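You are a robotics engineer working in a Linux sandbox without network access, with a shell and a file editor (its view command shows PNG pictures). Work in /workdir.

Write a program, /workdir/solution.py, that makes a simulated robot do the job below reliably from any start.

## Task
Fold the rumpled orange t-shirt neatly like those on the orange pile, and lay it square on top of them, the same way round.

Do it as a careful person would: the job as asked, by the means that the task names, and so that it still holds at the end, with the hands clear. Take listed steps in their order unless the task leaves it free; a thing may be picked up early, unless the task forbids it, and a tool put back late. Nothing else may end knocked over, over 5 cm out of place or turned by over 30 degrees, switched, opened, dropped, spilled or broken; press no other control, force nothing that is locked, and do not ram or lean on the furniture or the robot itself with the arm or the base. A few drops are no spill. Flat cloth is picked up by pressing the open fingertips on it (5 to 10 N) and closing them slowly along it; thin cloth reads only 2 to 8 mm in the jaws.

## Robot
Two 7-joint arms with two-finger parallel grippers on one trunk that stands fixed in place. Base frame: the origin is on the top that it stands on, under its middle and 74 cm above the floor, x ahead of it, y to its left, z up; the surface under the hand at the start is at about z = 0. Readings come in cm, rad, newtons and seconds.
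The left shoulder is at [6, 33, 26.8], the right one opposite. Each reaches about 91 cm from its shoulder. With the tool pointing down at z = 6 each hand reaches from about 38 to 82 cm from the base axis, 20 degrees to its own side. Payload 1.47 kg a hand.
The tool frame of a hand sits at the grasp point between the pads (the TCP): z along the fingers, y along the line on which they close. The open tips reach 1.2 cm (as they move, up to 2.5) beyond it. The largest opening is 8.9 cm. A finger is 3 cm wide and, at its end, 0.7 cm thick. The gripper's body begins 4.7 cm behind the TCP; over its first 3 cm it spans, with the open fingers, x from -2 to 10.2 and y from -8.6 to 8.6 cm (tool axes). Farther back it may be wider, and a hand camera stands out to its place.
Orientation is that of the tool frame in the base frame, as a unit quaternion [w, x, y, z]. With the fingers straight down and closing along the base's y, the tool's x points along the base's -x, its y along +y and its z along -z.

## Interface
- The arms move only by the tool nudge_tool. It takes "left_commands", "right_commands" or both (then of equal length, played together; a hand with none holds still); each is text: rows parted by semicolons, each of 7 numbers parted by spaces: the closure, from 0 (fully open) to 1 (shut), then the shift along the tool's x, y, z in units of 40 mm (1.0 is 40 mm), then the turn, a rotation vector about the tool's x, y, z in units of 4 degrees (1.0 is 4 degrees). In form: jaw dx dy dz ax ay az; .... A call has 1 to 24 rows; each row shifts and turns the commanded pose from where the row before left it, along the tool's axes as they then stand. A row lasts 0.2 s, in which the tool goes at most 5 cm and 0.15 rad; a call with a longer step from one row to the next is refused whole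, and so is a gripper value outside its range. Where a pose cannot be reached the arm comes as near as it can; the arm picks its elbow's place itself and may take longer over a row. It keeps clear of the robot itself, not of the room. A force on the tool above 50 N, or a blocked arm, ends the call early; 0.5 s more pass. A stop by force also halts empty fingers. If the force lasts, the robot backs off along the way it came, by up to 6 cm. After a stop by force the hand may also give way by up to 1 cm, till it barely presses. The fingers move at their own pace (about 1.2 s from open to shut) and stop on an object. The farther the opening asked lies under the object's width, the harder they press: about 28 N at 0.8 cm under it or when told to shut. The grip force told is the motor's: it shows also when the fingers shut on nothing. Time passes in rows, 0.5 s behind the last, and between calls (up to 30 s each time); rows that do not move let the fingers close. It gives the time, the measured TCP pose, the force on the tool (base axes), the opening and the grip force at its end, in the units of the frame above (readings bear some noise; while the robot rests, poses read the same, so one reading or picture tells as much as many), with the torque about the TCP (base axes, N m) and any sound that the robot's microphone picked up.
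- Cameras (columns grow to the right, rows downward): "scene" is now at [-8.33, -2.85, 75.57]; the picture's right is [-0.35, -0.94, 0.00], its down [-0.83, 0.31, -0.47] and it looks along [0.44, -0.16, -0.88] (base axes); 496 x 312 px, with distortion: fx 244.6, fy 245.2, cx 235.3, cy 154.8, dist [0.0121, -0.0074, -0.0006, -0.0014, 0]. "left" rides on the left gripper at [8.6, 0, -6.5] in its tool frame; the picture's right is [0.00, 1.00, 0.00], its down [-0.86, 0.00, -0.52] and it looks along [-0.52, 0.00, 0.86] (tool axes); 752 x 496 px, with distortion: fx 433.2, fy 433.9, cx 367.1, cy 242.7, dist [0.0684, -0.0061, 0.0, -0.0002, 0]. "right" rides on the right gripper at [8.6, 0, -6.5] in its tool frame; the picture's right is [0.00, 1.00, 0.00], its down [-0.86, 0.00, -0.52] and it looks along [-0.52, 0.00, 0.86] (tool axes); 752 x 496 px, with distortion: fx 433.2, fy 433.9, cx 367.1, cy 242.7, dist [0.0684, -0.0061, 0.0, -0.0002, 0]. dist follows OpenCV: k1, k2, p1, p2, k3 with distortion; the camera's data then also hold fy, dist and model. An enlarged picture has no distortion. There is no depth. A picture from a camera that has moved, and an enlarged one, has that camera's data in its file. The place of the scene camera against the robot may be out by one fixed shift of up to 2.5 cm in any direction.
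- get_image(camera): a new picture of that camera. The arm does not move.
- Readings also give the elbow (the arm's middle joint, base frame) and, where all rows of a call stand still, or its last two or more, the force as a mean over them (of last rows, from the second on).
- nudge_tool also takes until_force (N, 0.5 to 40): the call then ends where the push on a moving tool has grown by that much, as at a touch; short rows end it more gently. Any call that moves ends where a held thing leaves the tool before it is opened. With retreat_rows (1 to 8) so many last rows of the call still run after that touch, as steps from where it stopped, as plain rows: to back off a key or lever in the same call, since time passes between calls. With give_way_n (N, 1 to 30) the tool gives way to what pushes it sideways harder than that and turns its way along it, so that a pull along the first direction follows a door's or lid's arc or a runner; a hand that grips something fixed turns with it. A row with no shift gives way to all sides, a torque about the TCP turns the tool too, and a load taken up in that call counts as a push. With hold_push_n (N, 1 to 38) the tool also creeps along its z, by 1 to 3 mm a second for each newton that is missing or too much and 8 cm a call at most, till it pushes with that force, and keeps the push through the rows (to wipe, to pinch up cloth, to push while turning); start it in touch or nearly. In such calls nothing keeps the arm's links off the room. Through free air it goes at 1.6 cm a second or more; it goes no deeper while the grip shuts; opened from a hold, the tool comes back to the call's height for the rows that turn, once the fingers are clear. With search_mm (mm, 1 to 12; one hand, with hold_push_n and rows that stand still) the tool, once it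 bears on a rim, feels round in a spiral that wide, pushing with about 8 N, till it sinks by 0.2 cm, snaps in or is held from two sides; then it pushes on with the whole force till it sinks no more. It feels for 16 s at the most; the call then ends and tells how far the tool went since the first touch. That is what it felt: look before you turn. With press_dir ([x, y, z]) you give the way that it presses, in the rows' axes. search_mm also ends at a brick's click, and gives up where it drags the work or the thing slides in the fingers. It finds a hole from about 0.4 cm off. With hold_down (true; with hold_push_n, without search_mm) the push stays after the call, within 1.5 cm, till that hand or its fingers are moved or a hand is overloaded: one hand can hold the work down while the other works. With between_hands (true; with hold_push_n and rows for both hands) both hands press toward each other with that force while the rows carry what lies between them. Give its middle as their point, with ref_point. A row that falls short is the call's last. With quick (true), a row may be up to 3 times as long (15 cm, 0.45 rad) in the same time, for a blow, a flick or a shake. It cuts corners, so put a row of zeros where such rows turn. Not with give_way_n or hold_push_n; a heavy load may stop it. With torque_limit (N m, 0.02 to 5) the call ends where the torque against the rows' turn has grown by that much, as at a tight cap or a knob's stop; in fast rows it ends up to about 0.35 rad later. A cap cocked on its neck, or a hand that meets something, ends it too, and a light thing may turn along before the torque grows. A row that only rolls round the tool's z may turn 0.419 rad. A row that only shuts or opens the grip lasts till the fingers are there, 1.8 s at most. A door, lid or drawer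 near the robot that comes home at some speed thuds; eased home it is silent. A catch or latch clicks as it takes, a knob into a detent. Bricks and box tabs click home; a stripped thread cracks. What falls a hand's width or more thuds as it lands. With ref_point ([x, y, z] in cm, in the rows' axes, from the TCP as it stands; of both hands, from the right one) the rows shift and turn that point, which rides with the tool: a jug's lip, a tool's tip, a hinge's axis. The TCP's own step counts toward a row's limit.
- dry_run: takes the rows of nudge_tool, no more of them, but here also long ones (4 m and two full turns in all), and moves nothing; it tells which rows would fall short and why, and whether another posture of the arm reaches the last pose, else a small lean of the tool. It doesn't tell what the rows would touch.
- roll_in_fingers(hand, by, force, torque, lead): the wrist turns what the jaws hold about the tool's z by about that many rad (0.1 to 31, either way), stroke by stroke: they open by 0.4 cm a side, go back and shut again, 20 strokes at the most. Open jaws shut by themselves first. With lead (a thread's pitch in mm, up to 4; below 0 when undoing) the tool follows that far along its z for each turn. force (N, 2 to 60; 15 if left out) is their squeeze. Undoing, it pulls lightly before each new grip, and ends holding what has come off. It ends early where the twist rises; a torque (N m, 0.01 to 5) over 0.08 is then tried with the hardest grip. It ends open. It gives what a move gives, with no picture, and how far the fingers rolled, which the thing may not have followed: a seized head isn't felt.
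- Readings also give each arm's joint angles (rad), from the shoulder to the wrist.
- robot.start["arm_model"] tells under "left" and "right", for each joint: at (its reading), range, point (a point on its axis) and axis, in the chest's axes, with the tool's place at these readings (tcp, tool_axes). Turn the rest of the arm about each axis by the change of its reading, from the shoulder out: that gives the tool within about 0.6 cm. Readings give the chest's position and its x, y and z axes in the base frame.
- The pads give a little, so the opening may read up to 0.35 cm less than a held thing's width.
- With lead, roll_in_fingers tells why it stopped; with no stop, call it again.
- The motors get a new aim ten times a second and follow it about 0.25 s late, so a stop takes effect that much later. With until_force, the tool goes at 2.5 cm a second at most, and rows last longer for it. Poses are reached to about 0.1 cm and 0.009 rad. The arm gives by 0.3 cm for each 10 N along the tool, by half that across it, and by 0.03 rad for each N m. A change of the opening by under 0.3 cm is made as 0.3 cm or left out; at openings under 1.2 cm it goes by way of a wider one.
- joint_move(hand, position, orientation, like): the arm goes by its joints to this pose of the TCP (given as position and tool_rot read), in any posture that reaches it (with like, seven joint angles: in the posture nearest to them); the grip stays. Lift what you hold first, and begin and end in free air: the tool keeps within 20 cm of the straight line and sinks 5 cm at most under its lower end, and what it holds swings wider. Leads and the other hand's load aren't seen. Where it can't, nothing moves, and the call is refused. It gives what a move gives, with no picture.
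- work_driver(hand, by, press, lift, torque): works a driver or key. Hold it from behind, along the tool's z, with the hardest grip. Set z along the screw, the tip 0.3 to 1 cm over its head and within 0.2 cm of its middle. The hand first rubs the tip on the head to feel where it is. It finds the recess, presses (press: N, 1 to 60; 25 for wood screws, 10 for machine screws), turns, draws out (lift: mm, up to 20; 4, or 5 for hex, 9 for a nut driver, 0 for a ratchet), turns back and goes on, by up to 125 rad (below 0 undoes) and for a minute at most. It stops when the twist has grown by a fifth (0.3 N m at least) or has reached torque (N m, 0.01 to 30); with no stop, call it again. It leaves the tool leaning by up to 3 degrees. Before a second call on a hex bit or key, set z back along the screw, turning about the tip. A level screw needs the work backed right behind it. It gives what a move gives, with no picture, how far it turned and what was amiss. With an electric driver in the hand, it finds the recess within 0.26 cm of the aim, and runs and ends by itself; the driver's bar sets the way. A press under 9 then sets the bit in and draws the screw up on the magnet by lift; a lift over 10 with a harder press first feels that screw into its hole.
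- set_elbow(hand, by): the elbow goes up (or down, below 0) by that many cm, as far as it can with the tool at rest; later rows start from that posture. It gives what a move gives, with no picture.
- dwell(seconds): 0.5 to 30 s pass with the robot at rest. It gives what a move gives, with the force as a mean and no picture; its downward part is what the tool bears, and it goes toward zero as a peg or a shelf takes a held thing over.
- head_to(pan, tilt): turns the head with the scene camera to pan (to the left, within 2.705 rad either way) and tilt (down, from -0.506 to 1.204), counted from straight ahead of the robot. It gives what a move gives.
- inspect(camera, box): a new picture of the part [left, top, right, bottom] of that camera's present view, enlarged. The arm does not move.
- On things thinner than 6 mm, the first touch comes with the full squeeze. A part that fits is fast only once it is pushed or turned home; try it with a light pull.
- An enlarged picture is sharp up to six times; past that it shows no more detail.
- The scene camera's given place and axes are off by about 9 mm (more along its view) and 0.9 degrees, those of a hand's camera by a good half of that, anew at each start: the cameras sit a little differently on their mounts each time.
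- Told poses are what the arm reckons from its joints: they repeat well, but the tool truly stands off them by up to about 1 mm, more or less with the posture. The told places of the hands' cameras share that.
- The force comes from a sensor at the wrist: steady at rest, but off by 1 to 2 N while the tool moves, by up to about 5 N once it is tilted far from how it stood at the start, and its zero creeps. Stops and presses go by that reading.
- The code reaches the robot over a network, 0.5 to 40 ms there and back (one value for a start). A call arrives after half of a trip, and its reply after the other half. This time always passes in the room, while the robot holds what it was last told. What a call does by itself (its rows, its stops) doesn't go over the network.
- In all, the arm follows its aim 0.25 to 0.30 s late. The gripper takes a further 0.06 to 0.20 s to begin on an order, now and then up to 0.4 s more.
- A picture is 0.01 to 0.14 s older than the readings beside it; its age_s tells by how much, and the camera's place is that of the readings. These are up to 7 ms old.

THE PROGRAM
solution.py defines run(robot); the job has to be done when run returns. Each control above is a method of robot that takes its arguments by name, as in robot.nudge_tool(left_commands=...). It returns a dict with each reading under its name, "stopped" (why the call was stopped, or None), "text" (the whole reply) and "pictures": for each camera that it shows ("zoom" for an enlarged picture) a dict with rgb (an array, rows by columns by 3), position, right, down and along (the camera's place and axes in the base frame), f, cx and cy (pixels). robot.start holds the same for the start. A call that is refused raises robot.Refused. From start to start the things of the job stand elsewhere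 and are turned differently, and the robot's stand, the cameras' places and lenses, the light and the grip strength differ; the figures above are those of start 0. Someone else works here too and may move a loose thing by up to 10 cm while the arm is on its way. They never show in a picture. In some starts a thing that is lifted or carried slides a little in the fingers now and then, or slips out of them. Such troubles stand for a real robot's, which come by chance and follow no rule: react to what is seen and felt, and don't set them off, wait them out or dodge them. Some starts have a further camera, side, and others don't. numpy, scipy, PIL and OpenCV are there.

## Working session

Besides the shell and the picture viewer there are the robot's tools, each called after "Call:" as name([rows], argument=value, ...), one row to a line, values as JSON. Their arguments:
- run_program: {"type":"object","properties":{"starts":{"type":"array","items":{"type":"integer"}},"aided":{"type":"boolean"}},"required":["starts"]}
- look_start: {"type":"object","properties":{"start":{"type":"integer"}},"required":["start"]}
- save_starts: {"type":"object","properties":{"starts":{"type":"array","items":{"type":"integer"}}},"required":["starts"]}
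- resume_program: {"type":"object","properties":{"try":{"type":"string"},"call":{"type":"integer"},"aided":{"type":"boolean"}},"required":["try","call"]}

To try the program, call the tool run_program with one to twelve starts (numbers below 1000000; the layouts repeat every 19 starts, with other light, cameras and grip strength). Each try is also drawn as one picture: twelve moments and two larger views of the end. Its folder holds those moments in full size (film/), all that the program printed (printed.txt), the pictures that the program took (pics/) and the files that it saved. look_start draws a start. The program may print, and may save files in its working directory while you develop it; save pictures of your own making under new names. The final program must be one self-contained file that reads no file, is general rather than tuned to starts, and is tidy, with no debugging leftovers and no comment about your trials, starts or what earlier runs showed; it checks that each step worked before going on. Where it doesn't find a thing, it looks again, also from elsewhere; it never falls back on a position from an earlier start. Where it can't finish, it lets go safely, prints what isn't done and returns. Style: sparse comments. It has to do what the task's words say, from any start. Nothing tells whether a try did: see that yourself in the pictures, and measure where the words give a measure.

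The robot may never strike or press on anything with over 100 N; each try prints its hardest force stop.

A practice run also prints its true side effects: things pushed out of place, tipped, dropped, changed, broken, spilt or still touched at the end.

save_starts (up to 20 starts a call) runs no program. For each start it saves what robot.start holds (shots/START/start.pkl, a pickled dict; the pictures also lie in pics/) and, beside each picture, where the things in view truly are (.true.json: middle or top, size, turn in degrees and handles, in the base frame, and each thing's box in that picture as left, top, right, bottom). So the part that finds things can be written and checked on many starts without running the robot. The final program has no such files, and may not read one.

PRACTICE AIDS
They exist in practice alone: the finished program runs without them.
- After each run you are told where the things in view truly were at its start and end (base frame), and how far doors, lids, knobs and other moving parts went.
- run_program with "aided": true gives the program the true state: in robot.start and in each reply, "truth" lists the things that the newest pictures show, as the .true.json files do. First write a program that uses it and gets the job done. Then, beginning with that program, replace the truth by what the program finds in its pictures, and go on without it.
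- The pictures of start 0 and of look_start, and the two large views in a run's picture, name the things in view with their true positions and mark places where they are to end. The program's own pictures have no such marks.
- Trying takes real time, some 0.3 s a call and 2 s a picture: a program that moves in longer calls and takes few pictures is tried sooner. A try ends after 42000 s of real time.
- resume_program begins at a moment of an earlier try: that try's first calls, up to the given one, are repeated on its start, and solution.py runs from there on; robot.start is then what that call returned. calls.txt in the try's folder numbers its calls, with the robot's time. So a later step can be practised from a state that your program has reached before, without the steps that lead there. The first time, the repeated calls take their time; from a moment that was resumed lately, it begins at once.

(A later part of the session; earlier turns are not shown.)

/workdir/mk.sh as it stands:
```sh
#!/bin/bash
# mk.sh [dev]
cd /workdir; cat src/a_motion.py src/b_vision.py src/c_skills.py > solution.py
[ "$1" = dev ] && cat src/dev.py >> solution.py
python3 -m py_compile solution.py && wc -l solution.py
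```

```bash
cd /workdir; ./mk.sh dev; ls runs | tail -8
```

```text
1090 solution.py
010_start4
010_start8
011_start0
011_start13
011_start14
011_start2
011_start7
011_start9
```

Call:
run_program(starts=[0,2,7,9,14,17], aided=true)

```text
start 0: the program ran to its end; ended at 520 s after 400 calls; force stops 0; side effects: none; picture: runs/012_start0/film.png
truly, at the start (base frame, cm): orange t-shirt middle [31.9, -7.7, 2.6], its own corners (two of the hem, then the upper outer ends) [[30.3, -6.7, 0.1], [32.5, -13.0, 0.1], [34.0, -16.9, 0.5], [26.8, 0.8, 0.1]], the middle of its top edge [29.8, -19.0, 0.1], 24% lying open; green plug middle [47.1, -58.7, 0.5], turned 0.0 degrees; blue plug middle [38.6, -60.9, 0.5], turned 0.0 degrees; folded orange t-shirt middle [24.9, 16.7, 5.2], turned 84.0 degrees; folded orange t-shirt middle [24.7, 17.8, 3.1], turned 85.0 degrees; folded orange t-shirt middle [24.1, 17.5, 1.0], turned 82.0 degrees
truly, at the end (base frame, cm): orange t-shirt middle [23.3, -13.4, 1.1], its own corners (two of the hem, then the upper outer ends) [[32.7, -28.4, 0.2], [20.9, -35.7, 1.1], [33.7, -12.0, 0.1], [28.8, 1.6, 0.1]], the middle of its top edge [23.7, 2.1, 2.1], 43% lying open; folded orange t-shirt middle [25.0, 17.0, 5.2], turned 85.0 degrees; folded orange t-shirt middle [24.7, 18.0, 3.1], turned 85.0 degrees; folded orange t-shirt middle [24.1, 17.6, 1.0], turned 83.0 degrees

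start 2: the program ran to its end; ended at 495 s after 386 calls; force stops 0; side effects: run shirt is still touched; picture: runs/012_start2/film.png
truly, at the start (base frame, cm): orange t-shirt middle [35.4, -19.3, 2.6], its own corners (two of the hem, then the upper outer ends) [[33.6, -19.0, 0.1], [37.9, -24.1, 0.1], [40.6, -27.3, 0.5], [27.7, -13.2, 0.1]], the middle of its top edge [37.4, -30.7, 0.1], 24% lying open; folded orange t-shirt middle [35.3, 20.6, 5.2], turned 107.0 degrees; folded orange t-shirt middle [34.7, 21.1, 3.1], turned 108.0 degrees; folded orange t-shirt middle [34.3, 20.1, 1.0], turned 105.0 degrees; grey plug middle [35.0, -59.9, 0.6], turned 0.0 degrees; blue plug middle [43.6, -60.9, 0.5], turned 0.0 degrees; green plug middle [52.1, -58.7, 0.5], turned 0.0 degrees
truly, at the end (base frame, cm): orange t-shirt middle [23.3, -17.1, 3.9], its own corners (two of the hem, then the upper outer ends) [[40.5, -27.3, 0.2], [22.5, -29.5, 12.9], [28.0, 1.1, 5.0], [23.8, -28.8, 14.9]], the middle of its top edge [25.7, -8.8, 2.1], 31% lying open; folded orange t-shirt middle [35.3, 20.6, 5.2], turned 107.0 degrees; folded orange t-shirt middle [34.7, 21.1, 3.1], turned 108.0 degrees; folded orange t-shirt middle [34.3, 20.1, 1.0], turned 105.0 degrees; blue plug middle [43.6, -60.9, 0.5], turned 0.0 degrees

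start 7: the program ran to its end; ended at 298 s after 239 calls; force stops 0; side effects: none; picture: runs/012_start7/film.png
truly, at the start (base frame, cm): orange t-shirt middle [44.5, -19.7, 2.6], its own corners (two of the hem, then the upper outer ends) [[43.1, -18.4, 0.1], [43.9, -25.1, 0.1], [44.5, -29.3, 0.5], [41.4, -10.4, 0.1]], the middle of its top edge [39.9, -30.3, 0.1], 24% lying open; folded orange t-shirt middle [35.1, 19.3, 5.2], turned 77.0 degrees; folded orange t-shirt middle [35.0, 20.6, 3.1], turned 78.0 degrees; folded orange t-shirt middle [34.3, 20.0, 1.0], turned 76.0 degrees
truly, at the end (base frame, cm): orange t-shirt middle [35.8, 18.8, 7.9], its own corners (two of the hem, then the upper outer ends) [[27.2, 14.9, 6.4], [29.1, 25.7, 7.2], [29.4, 16.0, 9.8], [31.8, 22.6, 7.9]], the middle of its top edge [25.8, 18.9, 7.0], 25% lying open; folded orange t-shirt middle [35.1, 19.3, 5.2], turned 77.0 degrees; folded orange t-shirt middle [35.0, 20.6, 3.1], turned 78.0 degrees; folded orange t-shirt middle [34.3, 20.0, 1.0], turned 76.0 degrees

start 9: the program ran to its end; ended at 314 s after 232 calls; force stops 0; side effects: pressed on vt monitor with the arm or base; pressed on vt chart with the arm or base; picture: runs/012_start9/film.png
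truly, at the start (base frame, cm): orange t-shirt middle [29.0, -10.4, 2.6], its own corners (two of the hem, then the upper outer ends) [[27.1, -10.4, 0.1], [32.5, -14.5, 0.1], [35.8, -17.0, 0.5], [20.1, -6.1, 0.1]], the middle of its top edge [33.4, -21.1, 0.1], 24% lying open; folded orange t-shirt middle [32.5, 28.2, 5.2], turned 105.0 degrees; folded orange t-shirt middle [31.5, 27.7, 1.0], turned 104.0 degrees
truly, at the end (base frame, cm): orange t-shirt middle [34.9, -18.8, 1.5], its own corners (two of the hem, then the upper outer ends) [[35.2, -40.7, 0.5], [41.5, -19.1, 0.2], [50.2, -8.7, 0.1], [29.9, -13.9, 2.4]], the middle of its top edge [31.1, -8.8, 0.2], 35% lying open; folded orange t-shirt middle [32.5, 28.2, 5.2], turned 105.0 degrees; folded orange t-shirt middle [31.9, 28.6, 3.1], turned 106.0 degrees; folded orange t-shirt middle [31.5, 27.7, 1.0], turned 104.0 degrees
The shirt is not folded and not on the pile: stopped in row 12 (right hand): the arm was blocked (upper arm on something outside); the commanded pose is now the measured one.

start 14: the program ran to its end; ended at 506 s after 403 calls; force stops 0; side effects: run shirt is still touched; picture: runs/012_start14/film.png
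truly, at the start (base frame, cm): orange t-shirt middle [18.7, -12.9, 2.6], its own corners (two of the hem, then the upper outer ends) [[17.0, -12.3, 0.1], [20.5, -18.0, 0.1], [22.7, -21.5, 0.5], [12.0, -5.7, 0.1]], the middle of its top edge [19.0, -24.4, 0.1], 24% lying open; folded orange t-shirt middle [28.4, 18.4, 5.2], turned 89.0 degrees; folded orange t-shirt middle [27.9, 19.0, 3.1], turned 90.0 degrees; green plug middle [37.1, -63.7, 0.5], turned 0.0 degrees; folded orange t-shirt middle [27.5, 18.6, 1.0], turned 88.0 degrees
truly, at the end (base frame, cm): orange t-shirt middle [35.6, -1.2, 26.2], its own corners (two of the hem, then the upper outer ends) [[39.6, -0.9, 54.8], [40.7, -1.6, 23.6], [42.6, -3.7, 4.0], [28.3, -2.3, 21.5]], the middle of its top edge [32.7, 2.0, 11.9], 13% lying open; folded orange t-shirt middle [28.4, 18.5, 5.2], turned 89.0 degrees; folded orange t-shirt middle [27.9, 19.0, 3.1], turned 90.0 degrees

start 17: the program ran to its end; ended at 217 s after 122 calls; force stops 0; side effects: none; picture: runs/012_start17/film.png
truly, at the start (base frame, cm): orange t-shirt middle [34.3, -9.6, 2.6], its own corners (two of the hem, then the upper outer ends) [[32.6, -8.6, 0.1], [35.0, -14.9, 0.1], [36.5, -18.8, 0.5], [29.0, -1.2, 0.1]], the middle of its top edge [32.3, -20.9, 0.1], 24% lying open; folded orange t-shirt middle [35.1, 16.9, 5.2], turned 109.0 degrees; folded orange t-shirt middle [34.2, 16.6, 1.0], turned 107.0 degrees; green plug middle [52.1, -58.7, 0.5], turned 0.0 degrees; blue plug middle [43.6, -60.9, 0.5], turned 0.0 degrees
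truly, at the end (base frame, cm): orange t-shirt middle [36.9, 17.9, 7.6], its own corners (two of the hem, then the upper outer ends) [[28.1, 6.7, 6.5], [27.5, 24.7, 6.3], [34.3, 12.8, 7.1], [34.1, 20.7, 6.8]], the middle of its top edge [26.8, 14.4, 7.2], 28% lying open; folded orange t-shirt middle [36.2, 17.6, 5.2], turned 109.0 degrees; folded orange t-shirt middle [35.2, 17.8, 3.1], turned 113.0 degrees; folded orange t-shirt middle [34.9, 16.8, 1.0], turned 110.0 degrees
```

```bash
cd /workdir; for s in 0 2 7; do echo "=== $s"; grep -E "NOTE|->|TIME|REFUSED|Trace" runs/012_start$s/log.txt | cut -c1-190; done
```

```text
=== 0
survey ->  t=20 hem [[30.3, -6.7, 0.1], [32.5, -13.0, 0.1]] sleeves [[34.0, -16.9, 0.5], [26.8, 0.8, 0.1]] neck [29.8, -19.0, 0.1] open 0.24 top 7.3
NOTE seen [] corner
take_corner ->  t=33 hem [[30.3, -6.7, 0.1], [32.5, -13.0, 0.1]] sleeves [[34.0, -16.9, 0.6], [26.6, 1.4, 0.0]] neck [29.8, -19.0, 0.2] open 0.24 top 7.0
lay_by_lowest -> FAIL t=50 hem [[39.6, -33.9, 0.2], [43.9, -27.7, 0.2]] sleeves [[38.3, -19.7, 0.1], [26.8, -46.2, 16.5]] neck [22.6, -30.4, 0.6] open 0.29 top 19.0
fold_near_side -> FAIL t=50 hem [[39.6, -33.9, 0.2], [43.9, -27.7, 0.2]] sleeves [[38.3, -19.7, 0.1], [26.8, -46.2, 16.5]] neck [22.6, -30.4, 0.6] open 0.29 top 19.0
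NOTE SETBACK a pinch took no cloth
NOTE seen [] corner
take_corner ->  t=63 hem [[38.9, -34.5, 0.3], [43.7, -28.0, 0.2]] sleeves [[38.4, -19.7, 0.1], [27.5, -48.9, 2.4]] neck [22.9, -29.3, 0.3] open 0.33 top 4.4
lay_out ->  t=86 hem [[23.7, -32.0, 13.4], [25.3, -24.3, 0.2]] sleeves [[18.2, 2.3, 2.1], [46.6, -18.8, 0.9]] neck [31.0, 1.9, 0.2] open 0.5 top 15.5
lay_by_lowest ->  t=86 hem [[23.7, -32.0, 13.4], [25.3, -24.3, 0.2]] sleeves [[18.2, 2.3, 2.1], [46.6, -18.8, 0.9]] neck [31.0, 1.9, 0.2] open 0.5 top 15.5
NOTE seen [1] [10.  -0.7] side
lay_by_side ->  t=106 hem [[20.0, -38.0, 2.9], [30.6, -40.6, 0.2]] sleeves [[54.2, -13.2, 0.8], [7.6, -6.0, 0.8]] neck [30.9, -0.6, 0.2] open 0.8 top 3.7
NOTE seen [1] [-31.3  12.9] side
lay_by_side ->  t=124 hem [[43.1, -38.8, 0.2], [19.2, -36.8, 6.0]] sleeves [[11.6, -3.8, 10.7], [55.0, -7.6, 0.6]] neck [30.4, 2.5, 0.2] open 0.87 top 11.2
fold_near_side ->  t=128 hem [[43.1, -38.8, 0.2], [23.6, -36.7, 1.1]] sleeves [[34.7, -4.2, 1.3], [55.0, -7.6, 0.6]] neck [30.5, 2.6, 0.2] open 0.74 top 3.1
NOTE near fold [ 28.1 -38.5] 86.49 0.23 [-8.7 -9.8] [41.7 41.9] 0.0
fold_far_side ->  t=145 hem [[41.5, -37.5, 1.1], [28.8, -36.8, 1.1]] sleeves [[37.1, -4.1, 1.0], [29.8, -7.2, 2.4]] neck [33.0, 2.9, 0.2] open 0.54 top 3.4
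NOTE folded [ 35.6 -29.9] 92.05 [18.  18.1] 0.49
fold_hem -> FAIL t=151 hem [[41.5, -37.5, 1.1], [28.8, -36.8, 1.1]] sleeves [[37.1, -4.1, 1.0], [29.8, -7.2, 2.4]] neck [33.0, 2.9, 0.2] open 0.54 top 3.4
NOTE SETBACK the sides are not folded square
NOTE seen [] corner
take_corner -> FAIL t=164 hem [[41.5, -37.5, 1.1], [28.8, -36.8, 1.1]] sleeves [[37.1, -4.1, 1.0], [29.7, -7.2, 2.3]] neck [32.8, 2.8, 0.2] open 0.54 top 3.3
fold_near_side -> FAIL t=164 hem [[41.5, -37.5, 1.1], [28.8, -36.8, 1.1]] sleeves [[37.1, -4.1, 1.0], [29.7, -7.2, 2.3]] neck [32.8, 2.8, 0.2] open 0.54 top 3.3
NOTE SETBACK a pinch took no cloth
NOTE seen [] corner
take_corner ->  t=174 hem [[41.4, -37.5, 1.1], [28.9, -36.5, 0.3]] sleeves [[37.1, -4.1, 1.0], [29.7, -7.2, 2.3]] neck [32.8, 2.8, 0.2] open 0.53 top 3.3
lay_out ->  t=200 hem [[35.8, -27.4, 0.2], [21.3, -31.5, 10.8]] sleeves [[28.4, -2.8, 1.0], [31.9, 1.9, 0.3]] neck [23.6, -0.5, 5.8] open 0.43 top 15.1
lay_by_lowest ->  t=200 hem [[35.8, -27.4, 0.2], [21.3, -31.5, 10.8]] sleeves [[28.4, -2.8, 1.0], [31.9, 1.9, 0.3]] neck [23.6, -0.5, 5.8] open 0.43 top 15.1
NOTE seen [] corner
take_corner ->  t=220 hem [[34.9, -27.1, 1.5], [20.9, -34.5, 1.4]] sleeves [[28.4, -2.8, 1.0], [31.9, 1.9, 0.3]] neck [23.6, -0.6, 5.8] open 0.45 top 6.3
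lay_out ->  t=242 hem [[20.5, -31.7, 14.4], [32.2, -22.2, 0.2]] sleeves [[17.6, 2.4, 2.0], [47.2, -21.5, 0.9]] neck [34.3, 1.2, 0.2] open 0.5 top 16.8
lay_by_lowest ->  t=242 hem [[20.5, -31.7, 14.4], [32.2, -22.2, 0.2]] sleeves [[17.6, 2.4, 2.0], [47.2, -21.5, 0.9]] neck [34.3, 1.2, 0.2] open 0.5 top 16.8
NOTE seen [1] [11.9 -0.3] side
lay_by_side ->  t=263 hem [[18.8, -33.0, 7.1], [36.0, -33.6, 0.4]] sleeves [[54.2, -16.6, 0.4], [11.3, -5.0, 9.3]] neck [31.1, -3.6, 0.2] open 0.68 top 11.2
fold_near_side ->  t=268 hem [[25.1, -33.4, 3.5], [37.0, -33.4, 0.4]] sleeves [[55.1, -16.8, 0.3], [35.1, -6.3, 1.3]] neck [32.4, -3.5, 0.2] open 0.56 top 4.9
NOTE near fold [ 25.9 -35.8] 92.47 0.72 [-4.1 -3.6] [31.7 33.3] 7.68
fold_far_side -> FAIL t=270 hem [[25.1, -33.4, 3.5], [37.0, -33.4, 0.4]] sleeves [[55.1, -16.8, 0.3], [35.1, -6.3, 1.3]] neck [32.4, -3.5, 0.2] open 0.56 top 4.9
NOTE SETBACK the first side is not folded square
NOTE seen [1] [-35.3  24.9] corner
take_corner ->  t=279 hem [[25.3, -33.8, 1.2], [37.0, -33.6, 0.4]] sleeves [[55.1, -16.8, 0.3], [35.1, -6.7, 1.3]] neck [32.4, -3.5, 0.2] open 0.56 top 4.9
lay_out ->  t=302 hem [[26.1, -30.3, 13.6], [32.1, -31.6, 0.4]] sleeves [[30.3, -0.7, 0.3], [36.4, -13.8, 0.5]] neck [24.2, -2.8, 3.5] open 0.37 top 15.7
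lay_by_lowest ->  t=302 hem [[26.1, -30.3, 13.6], [32.1, -31.6, 0.4]] sleeves [[30.3, -0.7, 0.3], [36.4, -13.8, 0.5]] neck [24.2, -2.8, 3.5] open 0.37 top 15.7
NOTE seen [] corner
take_corner ->  t=317 hem [[25.4, -29.6, 2.1], [32.3, -31.3, 0.1]] sleeves [[30.3, -0.7, 0.3], [36.5, -14.0, 0.5]] neck [24.2, -2.8, 3.6] open 0.39 top 5.4
lay_out ->  t=341 hem [[32.8, -29.2, 0.2], [22.1, -34.1, 10.5]] sleeves [[25.8, -10.9, 0.1], [31.0, 2.5, 0.3]] neck [20.4, 4.2, 3.4] open 0.37 top 15.2
lay_by_lowest ->  t=341 hem [[32.8, -29.2, 0.2], [22.1, -34.1, 10.5]] sleeves [[25.8, -10.9, 0.1], [31.0, 2.5, 0.3]] neck [20.4, 4.2, 3.4] open 0.37 top 15.2
NOTE seen [] corner
take_corner ->  t=358 hem [[32.9, -29.2, 0.2], [22.4, -35.5, 0.1]] sleeves [[25.8, -10.9, 0.1], [31.0, 2.5, 0.3]] neck [20.4, 4.2, 3.3] open 0.38 top 5.1
lay_out ->  t=381 hem [[20.7, -33.7, 11.5], [30.9, -26.8, 0.2]] sleeves [[26.0, 4.2, 0.1], [33.2, -12.9, 0.1]] neck [23.5, 0.2, 4.4] open 0.33 top 15.3
lay_by_lowest ->  t=381 hem [[20.7, -33.7, 11.5], [30.9, -26.8, 0.2]] sleeves [[26.0, 4.2, 0.1], [33.2, -12.9, 0.1]] neck [23.5, 0.2, 4.4] open 0.33 top 15.3
NOTE seen [] corner
take_corner ->  t=399 hem [[18.5, -36.2, 0.2], [30.9, -26.4, 0.2]] sleeves [[26.0, 4.2, 0.1], [33.2, -12.9, 0.1]] neck [23.5, 0.2, 4.4] open 0.35 top 5.1
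lay_out ->  t=422 hem [[32.1, -29.8, 0.2], [20.8, -33.5, 12.1]] sleeves [[32.6, -12.1, 0.3], [22.5, 2.1, 0.2]] neck [24.7, -0.6, 2.2] open 0.37 top 15.7
lay_by_lowest ->  t=422 hem [[32.1, -29.8, 0.2], [20.8, -33.5, 12.1]] sleeves [[32.6, -12.1, 0.3], [22.5, 2.1, 0.2]] neck [24.7, -0.6, 2.2] open 0.37 top 15.7
NOTE seen [] corner
take_corner ->  t=440 hem [[32.1, -29.9, 0.2], [19.9, -35.6, 2.2]] sleeves [[32.6, -12.1, 0.3], [22.5, 2.1, 0.2]] neck [24.7, -0.6, 2.2] open 0.39 top 6.5
lay_out ->  t=464 hem [[23.1, -33.6, 9.3], [31.5, -25.6, 0.2]] sleeves [[18.8, 4.8, 0.1], [26.3, -4.1, 0.1]] neck [25.0, 1.7, 0.5] open 0.36 top 15.4
lay_by_lowest ->  t=464 hem [[23.1, -33.6, 9.3], [31.5, -25.6, 0.2]] sleeves [[18.8, 4.8, 0.1], [26.3, -4.1, 0.1]] neck [25.0, 1.7, 0.5] open 0.36 top 15.4
NOTE seen [] corner
take_corner ->  t=482 hem [[22.0, -35.8, 0.3], [31.8, -25.4, 0.2]] sleeves [[18.8, 4.8, 0.1], [26.3, -4.1, 0.1]] neck [25.0, 1.7, 0.5] open 0.38 top 5.5
lay_out ->  t=506 hem [[32.7, -28.5, 0.2], [23.0, -33.8, 9.0]] sleeves [[33.7, -12.0, 0.1], [28.8, 1.6, 0.1]] neck [23.7, 2.1, 2.1] open 0.39 top 15.8
lay_by_lowest ->  t=506 hem [[32.7, -28.5, 0.2], [23.0, -33.8, 9.0]] sleeves [[33.7, -12.0, 0.1], [28.8, 1.6, 0.1]] neck [23.7, 2.1, 2.1] open 0.39 top 15.8
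NOTE seen [] corner
take_corner -> FAIL t=517 hem [[32.7, -28.4, 0.2], [20.9, -35.7, 1.1]] sleeves [[33.7, -12.0, 0.1], [28.8, 1.6, 0.1]] neck [23.7, 2.1, 2.1] open 0.43 top 5.3
fold_near_side -> FAIL t=517 hem [[32.7, -28.4, 0.2], [20.9, -35.7, 1.1]] sleeves [[33.7, -12.0, 0.1], [28.8, 1.6, 0.1]] neck [23.7, 2.1, 2.1] open 0.43 top 5.3
TIME UP
=== 2
survey ->  t=18 hem [[33.6, -19.0, 0.1], [37.9, -24.1, 0.1]] sleeves [[40.6, -27.3, 0.5], [27.7, -13.2, 0.1]] neck [37.4, -30.7, 0.1] open 0.24 top 7.3
NOTE seen [] corner
take_corner ->  t=32 hem [[33.6, -19.0, 0.1], [37.9, -24.1, 0.1]] sleeves [[40.6, -27.3, 0.6], [27.4, -12.8, 0.0]] neck [37.3, -30.6, 0.2] open 0.24 top 7.0
lay_out ->  t=56 hem [[45.1, -27.8, 0.5], [39.4, 3.3, 0.8]] sleeves [[23.4, 5.9, 0.1], [23.5, -30.0, 13.6]] neck [21.0, -15.1, 0.2] open 0.57 top 16.1
lay_by_lowest ->  t=56 hem [[45.1, -27.8, 0.5], [39.4, 3.3, 0.8]] sleeves [[23.4, 5.9, 0.1], [23.5, -30.0, 13.6]] neck [21.0, -15.1, 0.2] open 0.57 top 16.1
NOTE seen [] corner
take_corner ->  t=73 hem [[45.0, -27.8, 0.5], [39.0, 1.9, 0.6]] sleeves [[23.3, 6.0, 0.1], [24.1, -29.5, 1.9]] neck [21.0, -14.8, 0.2] open 0.6 top 4.2
lay_out ->  t=98 hem [[33.8, -13.4, 1.2], [23.7, -33.2, 14.2]] sleeves [[41.9, -20.8, 0.6], [25.5, 3.2, 1.7]] neck [28.9, 2.2, 0.2] open 0.49 top 15.3
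lay_by_lowest ->  t=98 hem [[33.8, -13.4, 1.2], [23.7, -33.2, 14.2]] sleeves [[41.9, -20.8, 0.6], [25.5, 3.2, 1.7]] neck [28.9, 2.2, 0.2] open 0.49 top 15.3
NOTE seen [] corner
take_corner ->  t=115 hem [[33.9, -13.5, 1.2], [23.2, -35.2, 2.0]] sleeves [[40.1, -19.3, 1.1], [25.4, 3.2, 1.7]] neck [28.9, 2.1, 0.2] open 0.52 top 4.2
lay_out ->  t=140 hem [[23.2, 7.0, 0.5], [35.7, -9.4, 0.4]] sleeves [[24.3, -34.3, 14.6], [43.5, 1.8, 0.6]] neck [38.4, -24.1, 0.2] open 0.58 top 15.3
lay_by_lowest ->  t=140 hem [[23.2, 7.0, 0.5], [35.7, -9.4, 0.4]] sleeves [[24.3, -34.3, 14.6], [43.5, 1.8, 0.6]] neck [38.4, -24.1, 0.2] open 0.58 top 15.3
NOTE seen [-1] [-26.1  28.5] sleeves
lay_out ->  t=159 hem [[44.9, 4.4, 0.6], [47.3, -26.7, 1.1]] sleeves [[24.2, -33.6, 14.6], [24.7, 1.4, 1.0]] neck [26.0, -14.3, 0.6] open 0.67 top 15.3
NOTE seen [] corner
take_corner ->  t=172 hem [[44.7, 2.5, 0.3], [47.4, -26.7, 1.1]] sleeves [[24.1, -35.1, 0.9], [24.8, 1.6, 1.0]] neck [25.9, -14.2, 0.6] open 0.7 top 3.8
lay_out ->  t=196 hem [[23.5, -34.3, 13.7], [18.0, -9.7, 3.6]] sleeves [[25.3, 5.3, 2.3], [40.4, -20.4, 0.6]] neck [28.0, 1.6, 0.2] open 0.44 top 14.8
lay_by_lowest ->  t=196 hem [[23.5, -34.3, 13.7], [18.0, -9.7, 3.6]] sleeves [[25.3, 5.3, 2.3], [40.4, -20.4, 0.6]] neck [28.0, 1.6, 0.2] open 0.44 top 14.8
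NOTE seen [] corner
take_corner ->  t=213 hem [[24.3, -34.8, 2.0], [18.0, -9.7, 3.6]] sleeves [[25.3, 5.4, 2.3], [38.5, -19.0, 0.8]] neck [28.0, 1.6, 0.2] open 0.45 top 4.2
lay_out ->  t=239 hem [[35.5, -10.0, 0.4], [24.0, 4.1, 1.9]] sleeves [[40.6, 1.6, 0.7], [23.8, -33.9, 14.3]] neck [36.8, -23.8, 0.2] open 0.54 top 15.5
lay_by_lowest ->  t=239 hem [[35.5, -10.0, 0.4], [24.0, 4.1, 1.9]] sleeves [[40.6, 1.6, 0.7], [23.8, -33.9, 14.3]] neck [36.8, -23.8, 0.2] open 0.54 top 15.5
NOTE seen [] corner
take_corner ->  t=256 hem [[35.6, -10.0, 0.4], [23.9, 4.2, 1.9]] sleeves [[40.7, 1.2, 0.7], [24.5, -34.0, 3.2]] neck [36.9, -23.6, 0.2] open 0.56 top 4.0
lay_out ->  t=281 hem [[23.0, 4.6, 2.4], [25.7, -3.2, 0.5]] sleeves [[27.3, -35.9, 10.7], [39.6, -9.5, 0.6]] neck [24.9, -31.3, 1.0] open 0.37 top 16.1
lay_by_lowest ->  t=281 hem [[23.0, 4.6, 2.4], [25.7, -3.2, 0.5]] sleeves [[27.3, -35.9, 10.7], [39.6, -9.5, 0.6]] neck [24.9, -31.3, 1.0] open 0.37 top 16.1
NOTE seen [] corner
take_corner ->  t=297 hem [[23.0, 4.7, 2.4], [25.7, -3.2, 0.5]] sleeves [[28.2, -35.6, 0.8], [37.0, -10.5, 1.0]] neck [24.8, -31.1, 0.2] open 0.41 top 4.1
lay_out ->  t=322 hem [[31.6, -6.8, 1.8], [23.3, 3.4, 1.9]] sleeves [[49.1, -1.6, 0.7], [23.7, -32.0, 14.7]] neck [39.6, -25.2, 0.2] open 0.63 top 15.3
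lay_by_lowest ->  t=322 hem [[31.6, -6.8, 1.8], [23.3, 3.4, 1.9]] sleeves [[49.1, -1.6, 0.7], [23.7, -32.0, 14.7]] neck [39.6, -25.2, 0.2] open 0.63 top 15.3
NOTE seen [-1] [-25.2  29.1] sleeves
lay_out ->  t=341 hem [[47.6, -29.4, 0.2], [44.9, 2.3, 1.3]] sleeves [[25.1, 2.1, 1.0], [23.7, -33.6, 14.6]] neck [27.3, -15.2, 0.6] open 0.67 top 15.2
NOTE seen [] corner
take_corner ->  t=354 hem [[47.6, -29.4, 0.2], [43.9, 1.0, 1.5]] sleeves [[25.2, 2.2, 1.1], [23.9, -34.8, 2.6]] neck [27.3, -15.3, 0.6] open 0.69 top 3.3
lay_out ->  t=378 hem [[38.2, -14.7, 0.2], [23.1, -33.4, 15.2]] sleeves [[36.3, -21.5, 0.1], [25.2, 5.3, 1.7]] neck [24.0, -0.3, 0.2] open 0.39 top 15.2
lay_by_lowest ->  t=378 hem [[38.2, -14.7, 0.2], [23.1, -33.4, 15.2]] sleeves [[36.3, -21.5, 0.1], [25.2, 5.3, 1.7]] neck [24.0, -0.3, 0.2] open 0.39 top 15.2
NOTE seen [] corner
take_corner ->  t=395 hem [[38.2, -14.7, 0.2], [23.4, -34.8, 3.0]] sleeves [[36.0, -21.5, 0.0], [25.2, 5.3, 1.7]] neck [24.0, -0.3, 0.2] open 0.42 top 4.9
lay_out ->  t=419 hem [[41.5, 2.7, 0.3], [43.9, -29.7, 1.0]] sleeves [[20.6, -33.6, 12.7], [25.6, 4.3, 0.8]] neck [25.0, -13.9, 0.6] open 0.58 top 15.3
lay_by_lowest ->  t=419 hem [[41.5, 2.7, 0.3], [43.9, -29.7, 1.0]] sleeves [[20.6, -33.6, 12.7], [25.6, 4.3, 0.8]] neck [25.0, -13.9, 0.6] open 0.58 top 15.3
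NOTE seen [] corner
take_corner ->  t=433 hem [[41.4, 0.4, 0.6], [43.9, -29.6, 1.0]] sleeves [[21.1, -37.1, 0.3], [26.2, 4.6, 0.7]] neck [25.0, -14.0, 0.6] open 0.6 top 4.1
lay_out ->  t=457 hem [[24.1, -33.7, 14.0], [37.2, -14.8, 0.1]] sleeves [[25.3, 5.0, 2.2], [37.6, -14.7, 1.1]] neck [27.2, 0.3, 0.9] open 0.41 top 15.4
lay_by_lowest ->  t=457 hem [[24.1, -33.7, 14.0], [37.2, -14.8, 0.1]] sleeves [[25.3, 5.0, 2.2], [37.6, -14.7, 1.1]] neck [27.2, 0.3, 0.9] open 0.41 top 15.4
NOTE seen [] corner
take_corner ->  t=474 hem [[24.2, -34.4, 1.5], [35.5, -15.1, 0.3]] sleeves [[25.4, 5.0, 2.2], [34.6, -13.9, 1.5]] neck [27.2, 0.2, 0.9] open 0.44 top 3.5
lay_out -> FAIL t=495 hem [[40.5, -27.3, 0.2], [22.5, -29.5, 12.9]] sleeves [[28.0, 1.1, 5.0], [23.8, -28.8, 14.9]] neck [25.7, -8.8, 2.1] open 0.31 top 15.9
lay_by_lowest -> FAIL t=495 hem [[40.5, -27.3, 0.2], [22.5, -29.5, 12.9]] sleeves [[28.0, 1.1, 5.0], [23.8, -28.8, 14.9]] neck [25.7, -8.8, 2.1] open 0.31 top 15.9
fold_near_side -> FAIL t=495 hem [[40.5, -27.3, 0.2], [22.5, -29.5, 12.9]] sleeves [[28.0, 1.1, 5.0], [23.8, -28.8, 14.9]] neck [25.7, -8.8, 2.1] open 0.31 top 15.9
TIME UP
=== 7
survey ->  t=18 hem [[43.1, -18.4, 0.1], [43.9, -25.1, 0.1]] sleeves [[44.5, -29.3, 0.5], [41.4, -10.4, 0.1]] neck [39.9, -30.3, 0.1] open 0.24 top 7.3
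NOTE seen [] corner
take_corner ->  t=31 hem [[43.1, -18.4, 0.1], [43.9, -25.1, 0.1]] sleeves [[44.5, -29.2, 0.6], [41.4, -9.8, 0.0]] neck [39.9, -30.3, 0.2] open 0.24 top 7.1
lay_out ->  t=53 hem [[38.8, -15.9, 0.8], [27.6, -0.3, 2.0]] sleeves [[25.0, 3.3, 2.4], [24.0, -27.6, 14.5]] neck [29.2, -17.8, 0.2] open 0.36 top 15.7
lay_by_lowest ->  t=53 hem [[38.8, -15.9, 0.8], [27.6, -0.3, 2.0]] sleeves [[25.0, 3.3, 2.4], [24.0, -27.6, 14.5]] neck [29.2, -17.8, 0.2] open 0.36 top 15.7
NOTE seen [] corner
take_corner ->  t=68 hem [[37.8, -17.1, 1.0], [27.6, -0.2, 2.0]] sleeves [[25.0, 3.3, 2.4], [24.5, -28.3, 3.5]] neck [29.4, -17.7, 0.2] open 0.38 top 4.3
lay_out ->  t=91 hem [[24.0, -34.2, 14.4], [31.8, -14.9, 1.4]] sleeves [[22.1, 4.8, 2.2], [46.2, -23.2, 0.8]] neck [36.0, 1.2, 0.2] open 0.59 top 15.2
lay_by_lowest ->  t=91 hem [[24.0, -34.2, 14.4], [31.8, -14.9, 1.4]] sleeves [[22.1, 4.8, 2.2], [46.2, -23.2, 0.8]] neck [36.0, 1.2, 0.2] open 0.59 top 15.2
NOTE seen [1] [15.1  0.5] side
lay_by_side ->  t=113 hem [[18.3, -35.3, 1.1], [44.0, -36.3, 0.5]] sleeves [[57.7, -3.7, 0.9], [9.4, -4.6, 0.5]] neck [33.1, 4.6, 0.2] open 0.89 top 2.5
NOTE seen [-1] [-49.8   4.6] corner
take_corner ->  t=126 hem [[18.3, -35.3, 1.1], [44.0, -36.3, 0.5]] sleeves [[57.7, -3.8, 0.9], [9.5, -4.5, 0.6]] neck [32.9, 4.5, 0.2] open 0.86 top 2.5
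lay_out ->  t=149 hem [[35.9, -8.2, 0.2], [22.8, 2.2, 1.2]] sleeves [[22.2, -0.4, 1.1], [17.8, -29.6, 13.4]] neck [18.7, -24.7, 2.6] open 0.33 top 15.5
lay_by_lowest ->  t=149 hem [[35.9, -8.2, 0.2], [22.8, 2.2, 1.2]] sleeves [[22.2, -0.4, 1.1], [17.8, -29.6, 13.4]] neck [18.7, -24.7, 2.6] open 0.33 top 15.5
NOTE seen [] corner
take_corner ->  t=166 hem [[34.3, -8.4, 0.7], [23.0, 2.4, 1.2]] sleeves [[22.5, -0.2, 1.2], [17.5, -30.4, 2.4]] neck [17.4, -24.5, 0.2] open 0.35 top 4.1
lay_out ->  t=189 hem [[24.2, -34.4, 14.2], [33.7, -16.7, 1.0]] sleeves [[22.1, 5.1, 2.2], [46.3, -23.6, 1.0]] neck [36.2, 0.6, 0.2] open 0.51 top 15.2
lay_by_lowest ->  t=189 hem [[24.2, -34.4, 14.2], [33.7, -16.7, 1.0]] sleeves [[22.1, 5.1, 2.2], [46.3, -23.6, 1.0]] neck [36.2, 0.6, 0.2] open 0.51 top 15.2
NOTE seen [1] [14.4  0.3] side
lay_by_side ->  t=210 hem [[19.0, -36.2, 1.0], [42.0, -37.3, 0.5]] sleeves [[58.2, -7.3, 0.8], [9.1, -5.8, 0.8]] neck [33.9, 3.1, 0.2] open 0.86 top 2.7
NOTE seen [ 1 -1] [-29.8  -2.2] [-50.5   7.7] side
lay_by_side ->  t=229 hem [[49.8, -36.1, 1.0], [20.5, -35.7, 1.6]] sleeves [[11.5, -2.3, 3.0], [59.5, -2.6, 0.6]] neck [34.3, 6.3, 0.2] open 0.98 top 3.8
fold_near_side ->  t=234 hem [[49.8, -36.2, 1.0], [29.9, -35.7, 1.1]] sleeves [[39.6, -2.7, 0.9], [59.5, -2.6, 0.6]] neck [34.5, 6.3, 0.2] open 0.78 top 2.4
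NOTE near fold [ 34.7 -36.3] 89.92 0.1 [-10.3  -9.8] [43.4 43.6] 0.0
fold_far_side ->  t=249 hem [[35.4, -35.5, 1.3], [30.2, -36.1, 1.1]] sleeves [[38.1, -2.6, 1.0], [29.9, -2.4, 2.5]] neck [32.6, 6.2, 0.2] open 0.53 top 2.5
NOTE folded [ 33.5 -14.7] 91.89 [19.1 43.9] 0.93
fold_hem ->  t=267 hem [[32.3, 5.9, 2.8], [27.0, 5.8, 0.7]] sleeves [[38.4, -1.7, 0.9], [29.9, -1.7, 1.8]] neck [32.3, 6.5, 0.2] open 0.24 top 5.0
NOTE print [-0. -0.] 0.0 0.93
NOTE folded [34.  -2.4] 101.98 [19.8 20.5] 0.84
stack ->  t=290 hem [[27.2, 14.9, 6.4], [29.1, 25.7, 7.2]] sleeves [[29.4, 16.0, 9.8], [31.8, 22.6, 7.9]] neck [25.8, 18.9, 7.0] open 0.25 top 10.3
NOTE print [-0.8  0. ] 6.0 0.9
NOTE on pile [ 0.5 -0.2] (array([19.2, 22.3]), np.float64(0.8747977674611968))
check_pile ->  t=292 hem [[27.2, 14.9, 6.4], [29.1, 25.7, 7.2]] sleeves [[29.4, 16.0, 9.8], [31.8, 22.6, 7.9]] neck [25.8, 18.9, 7.0] open 0.25 top 10.3
```

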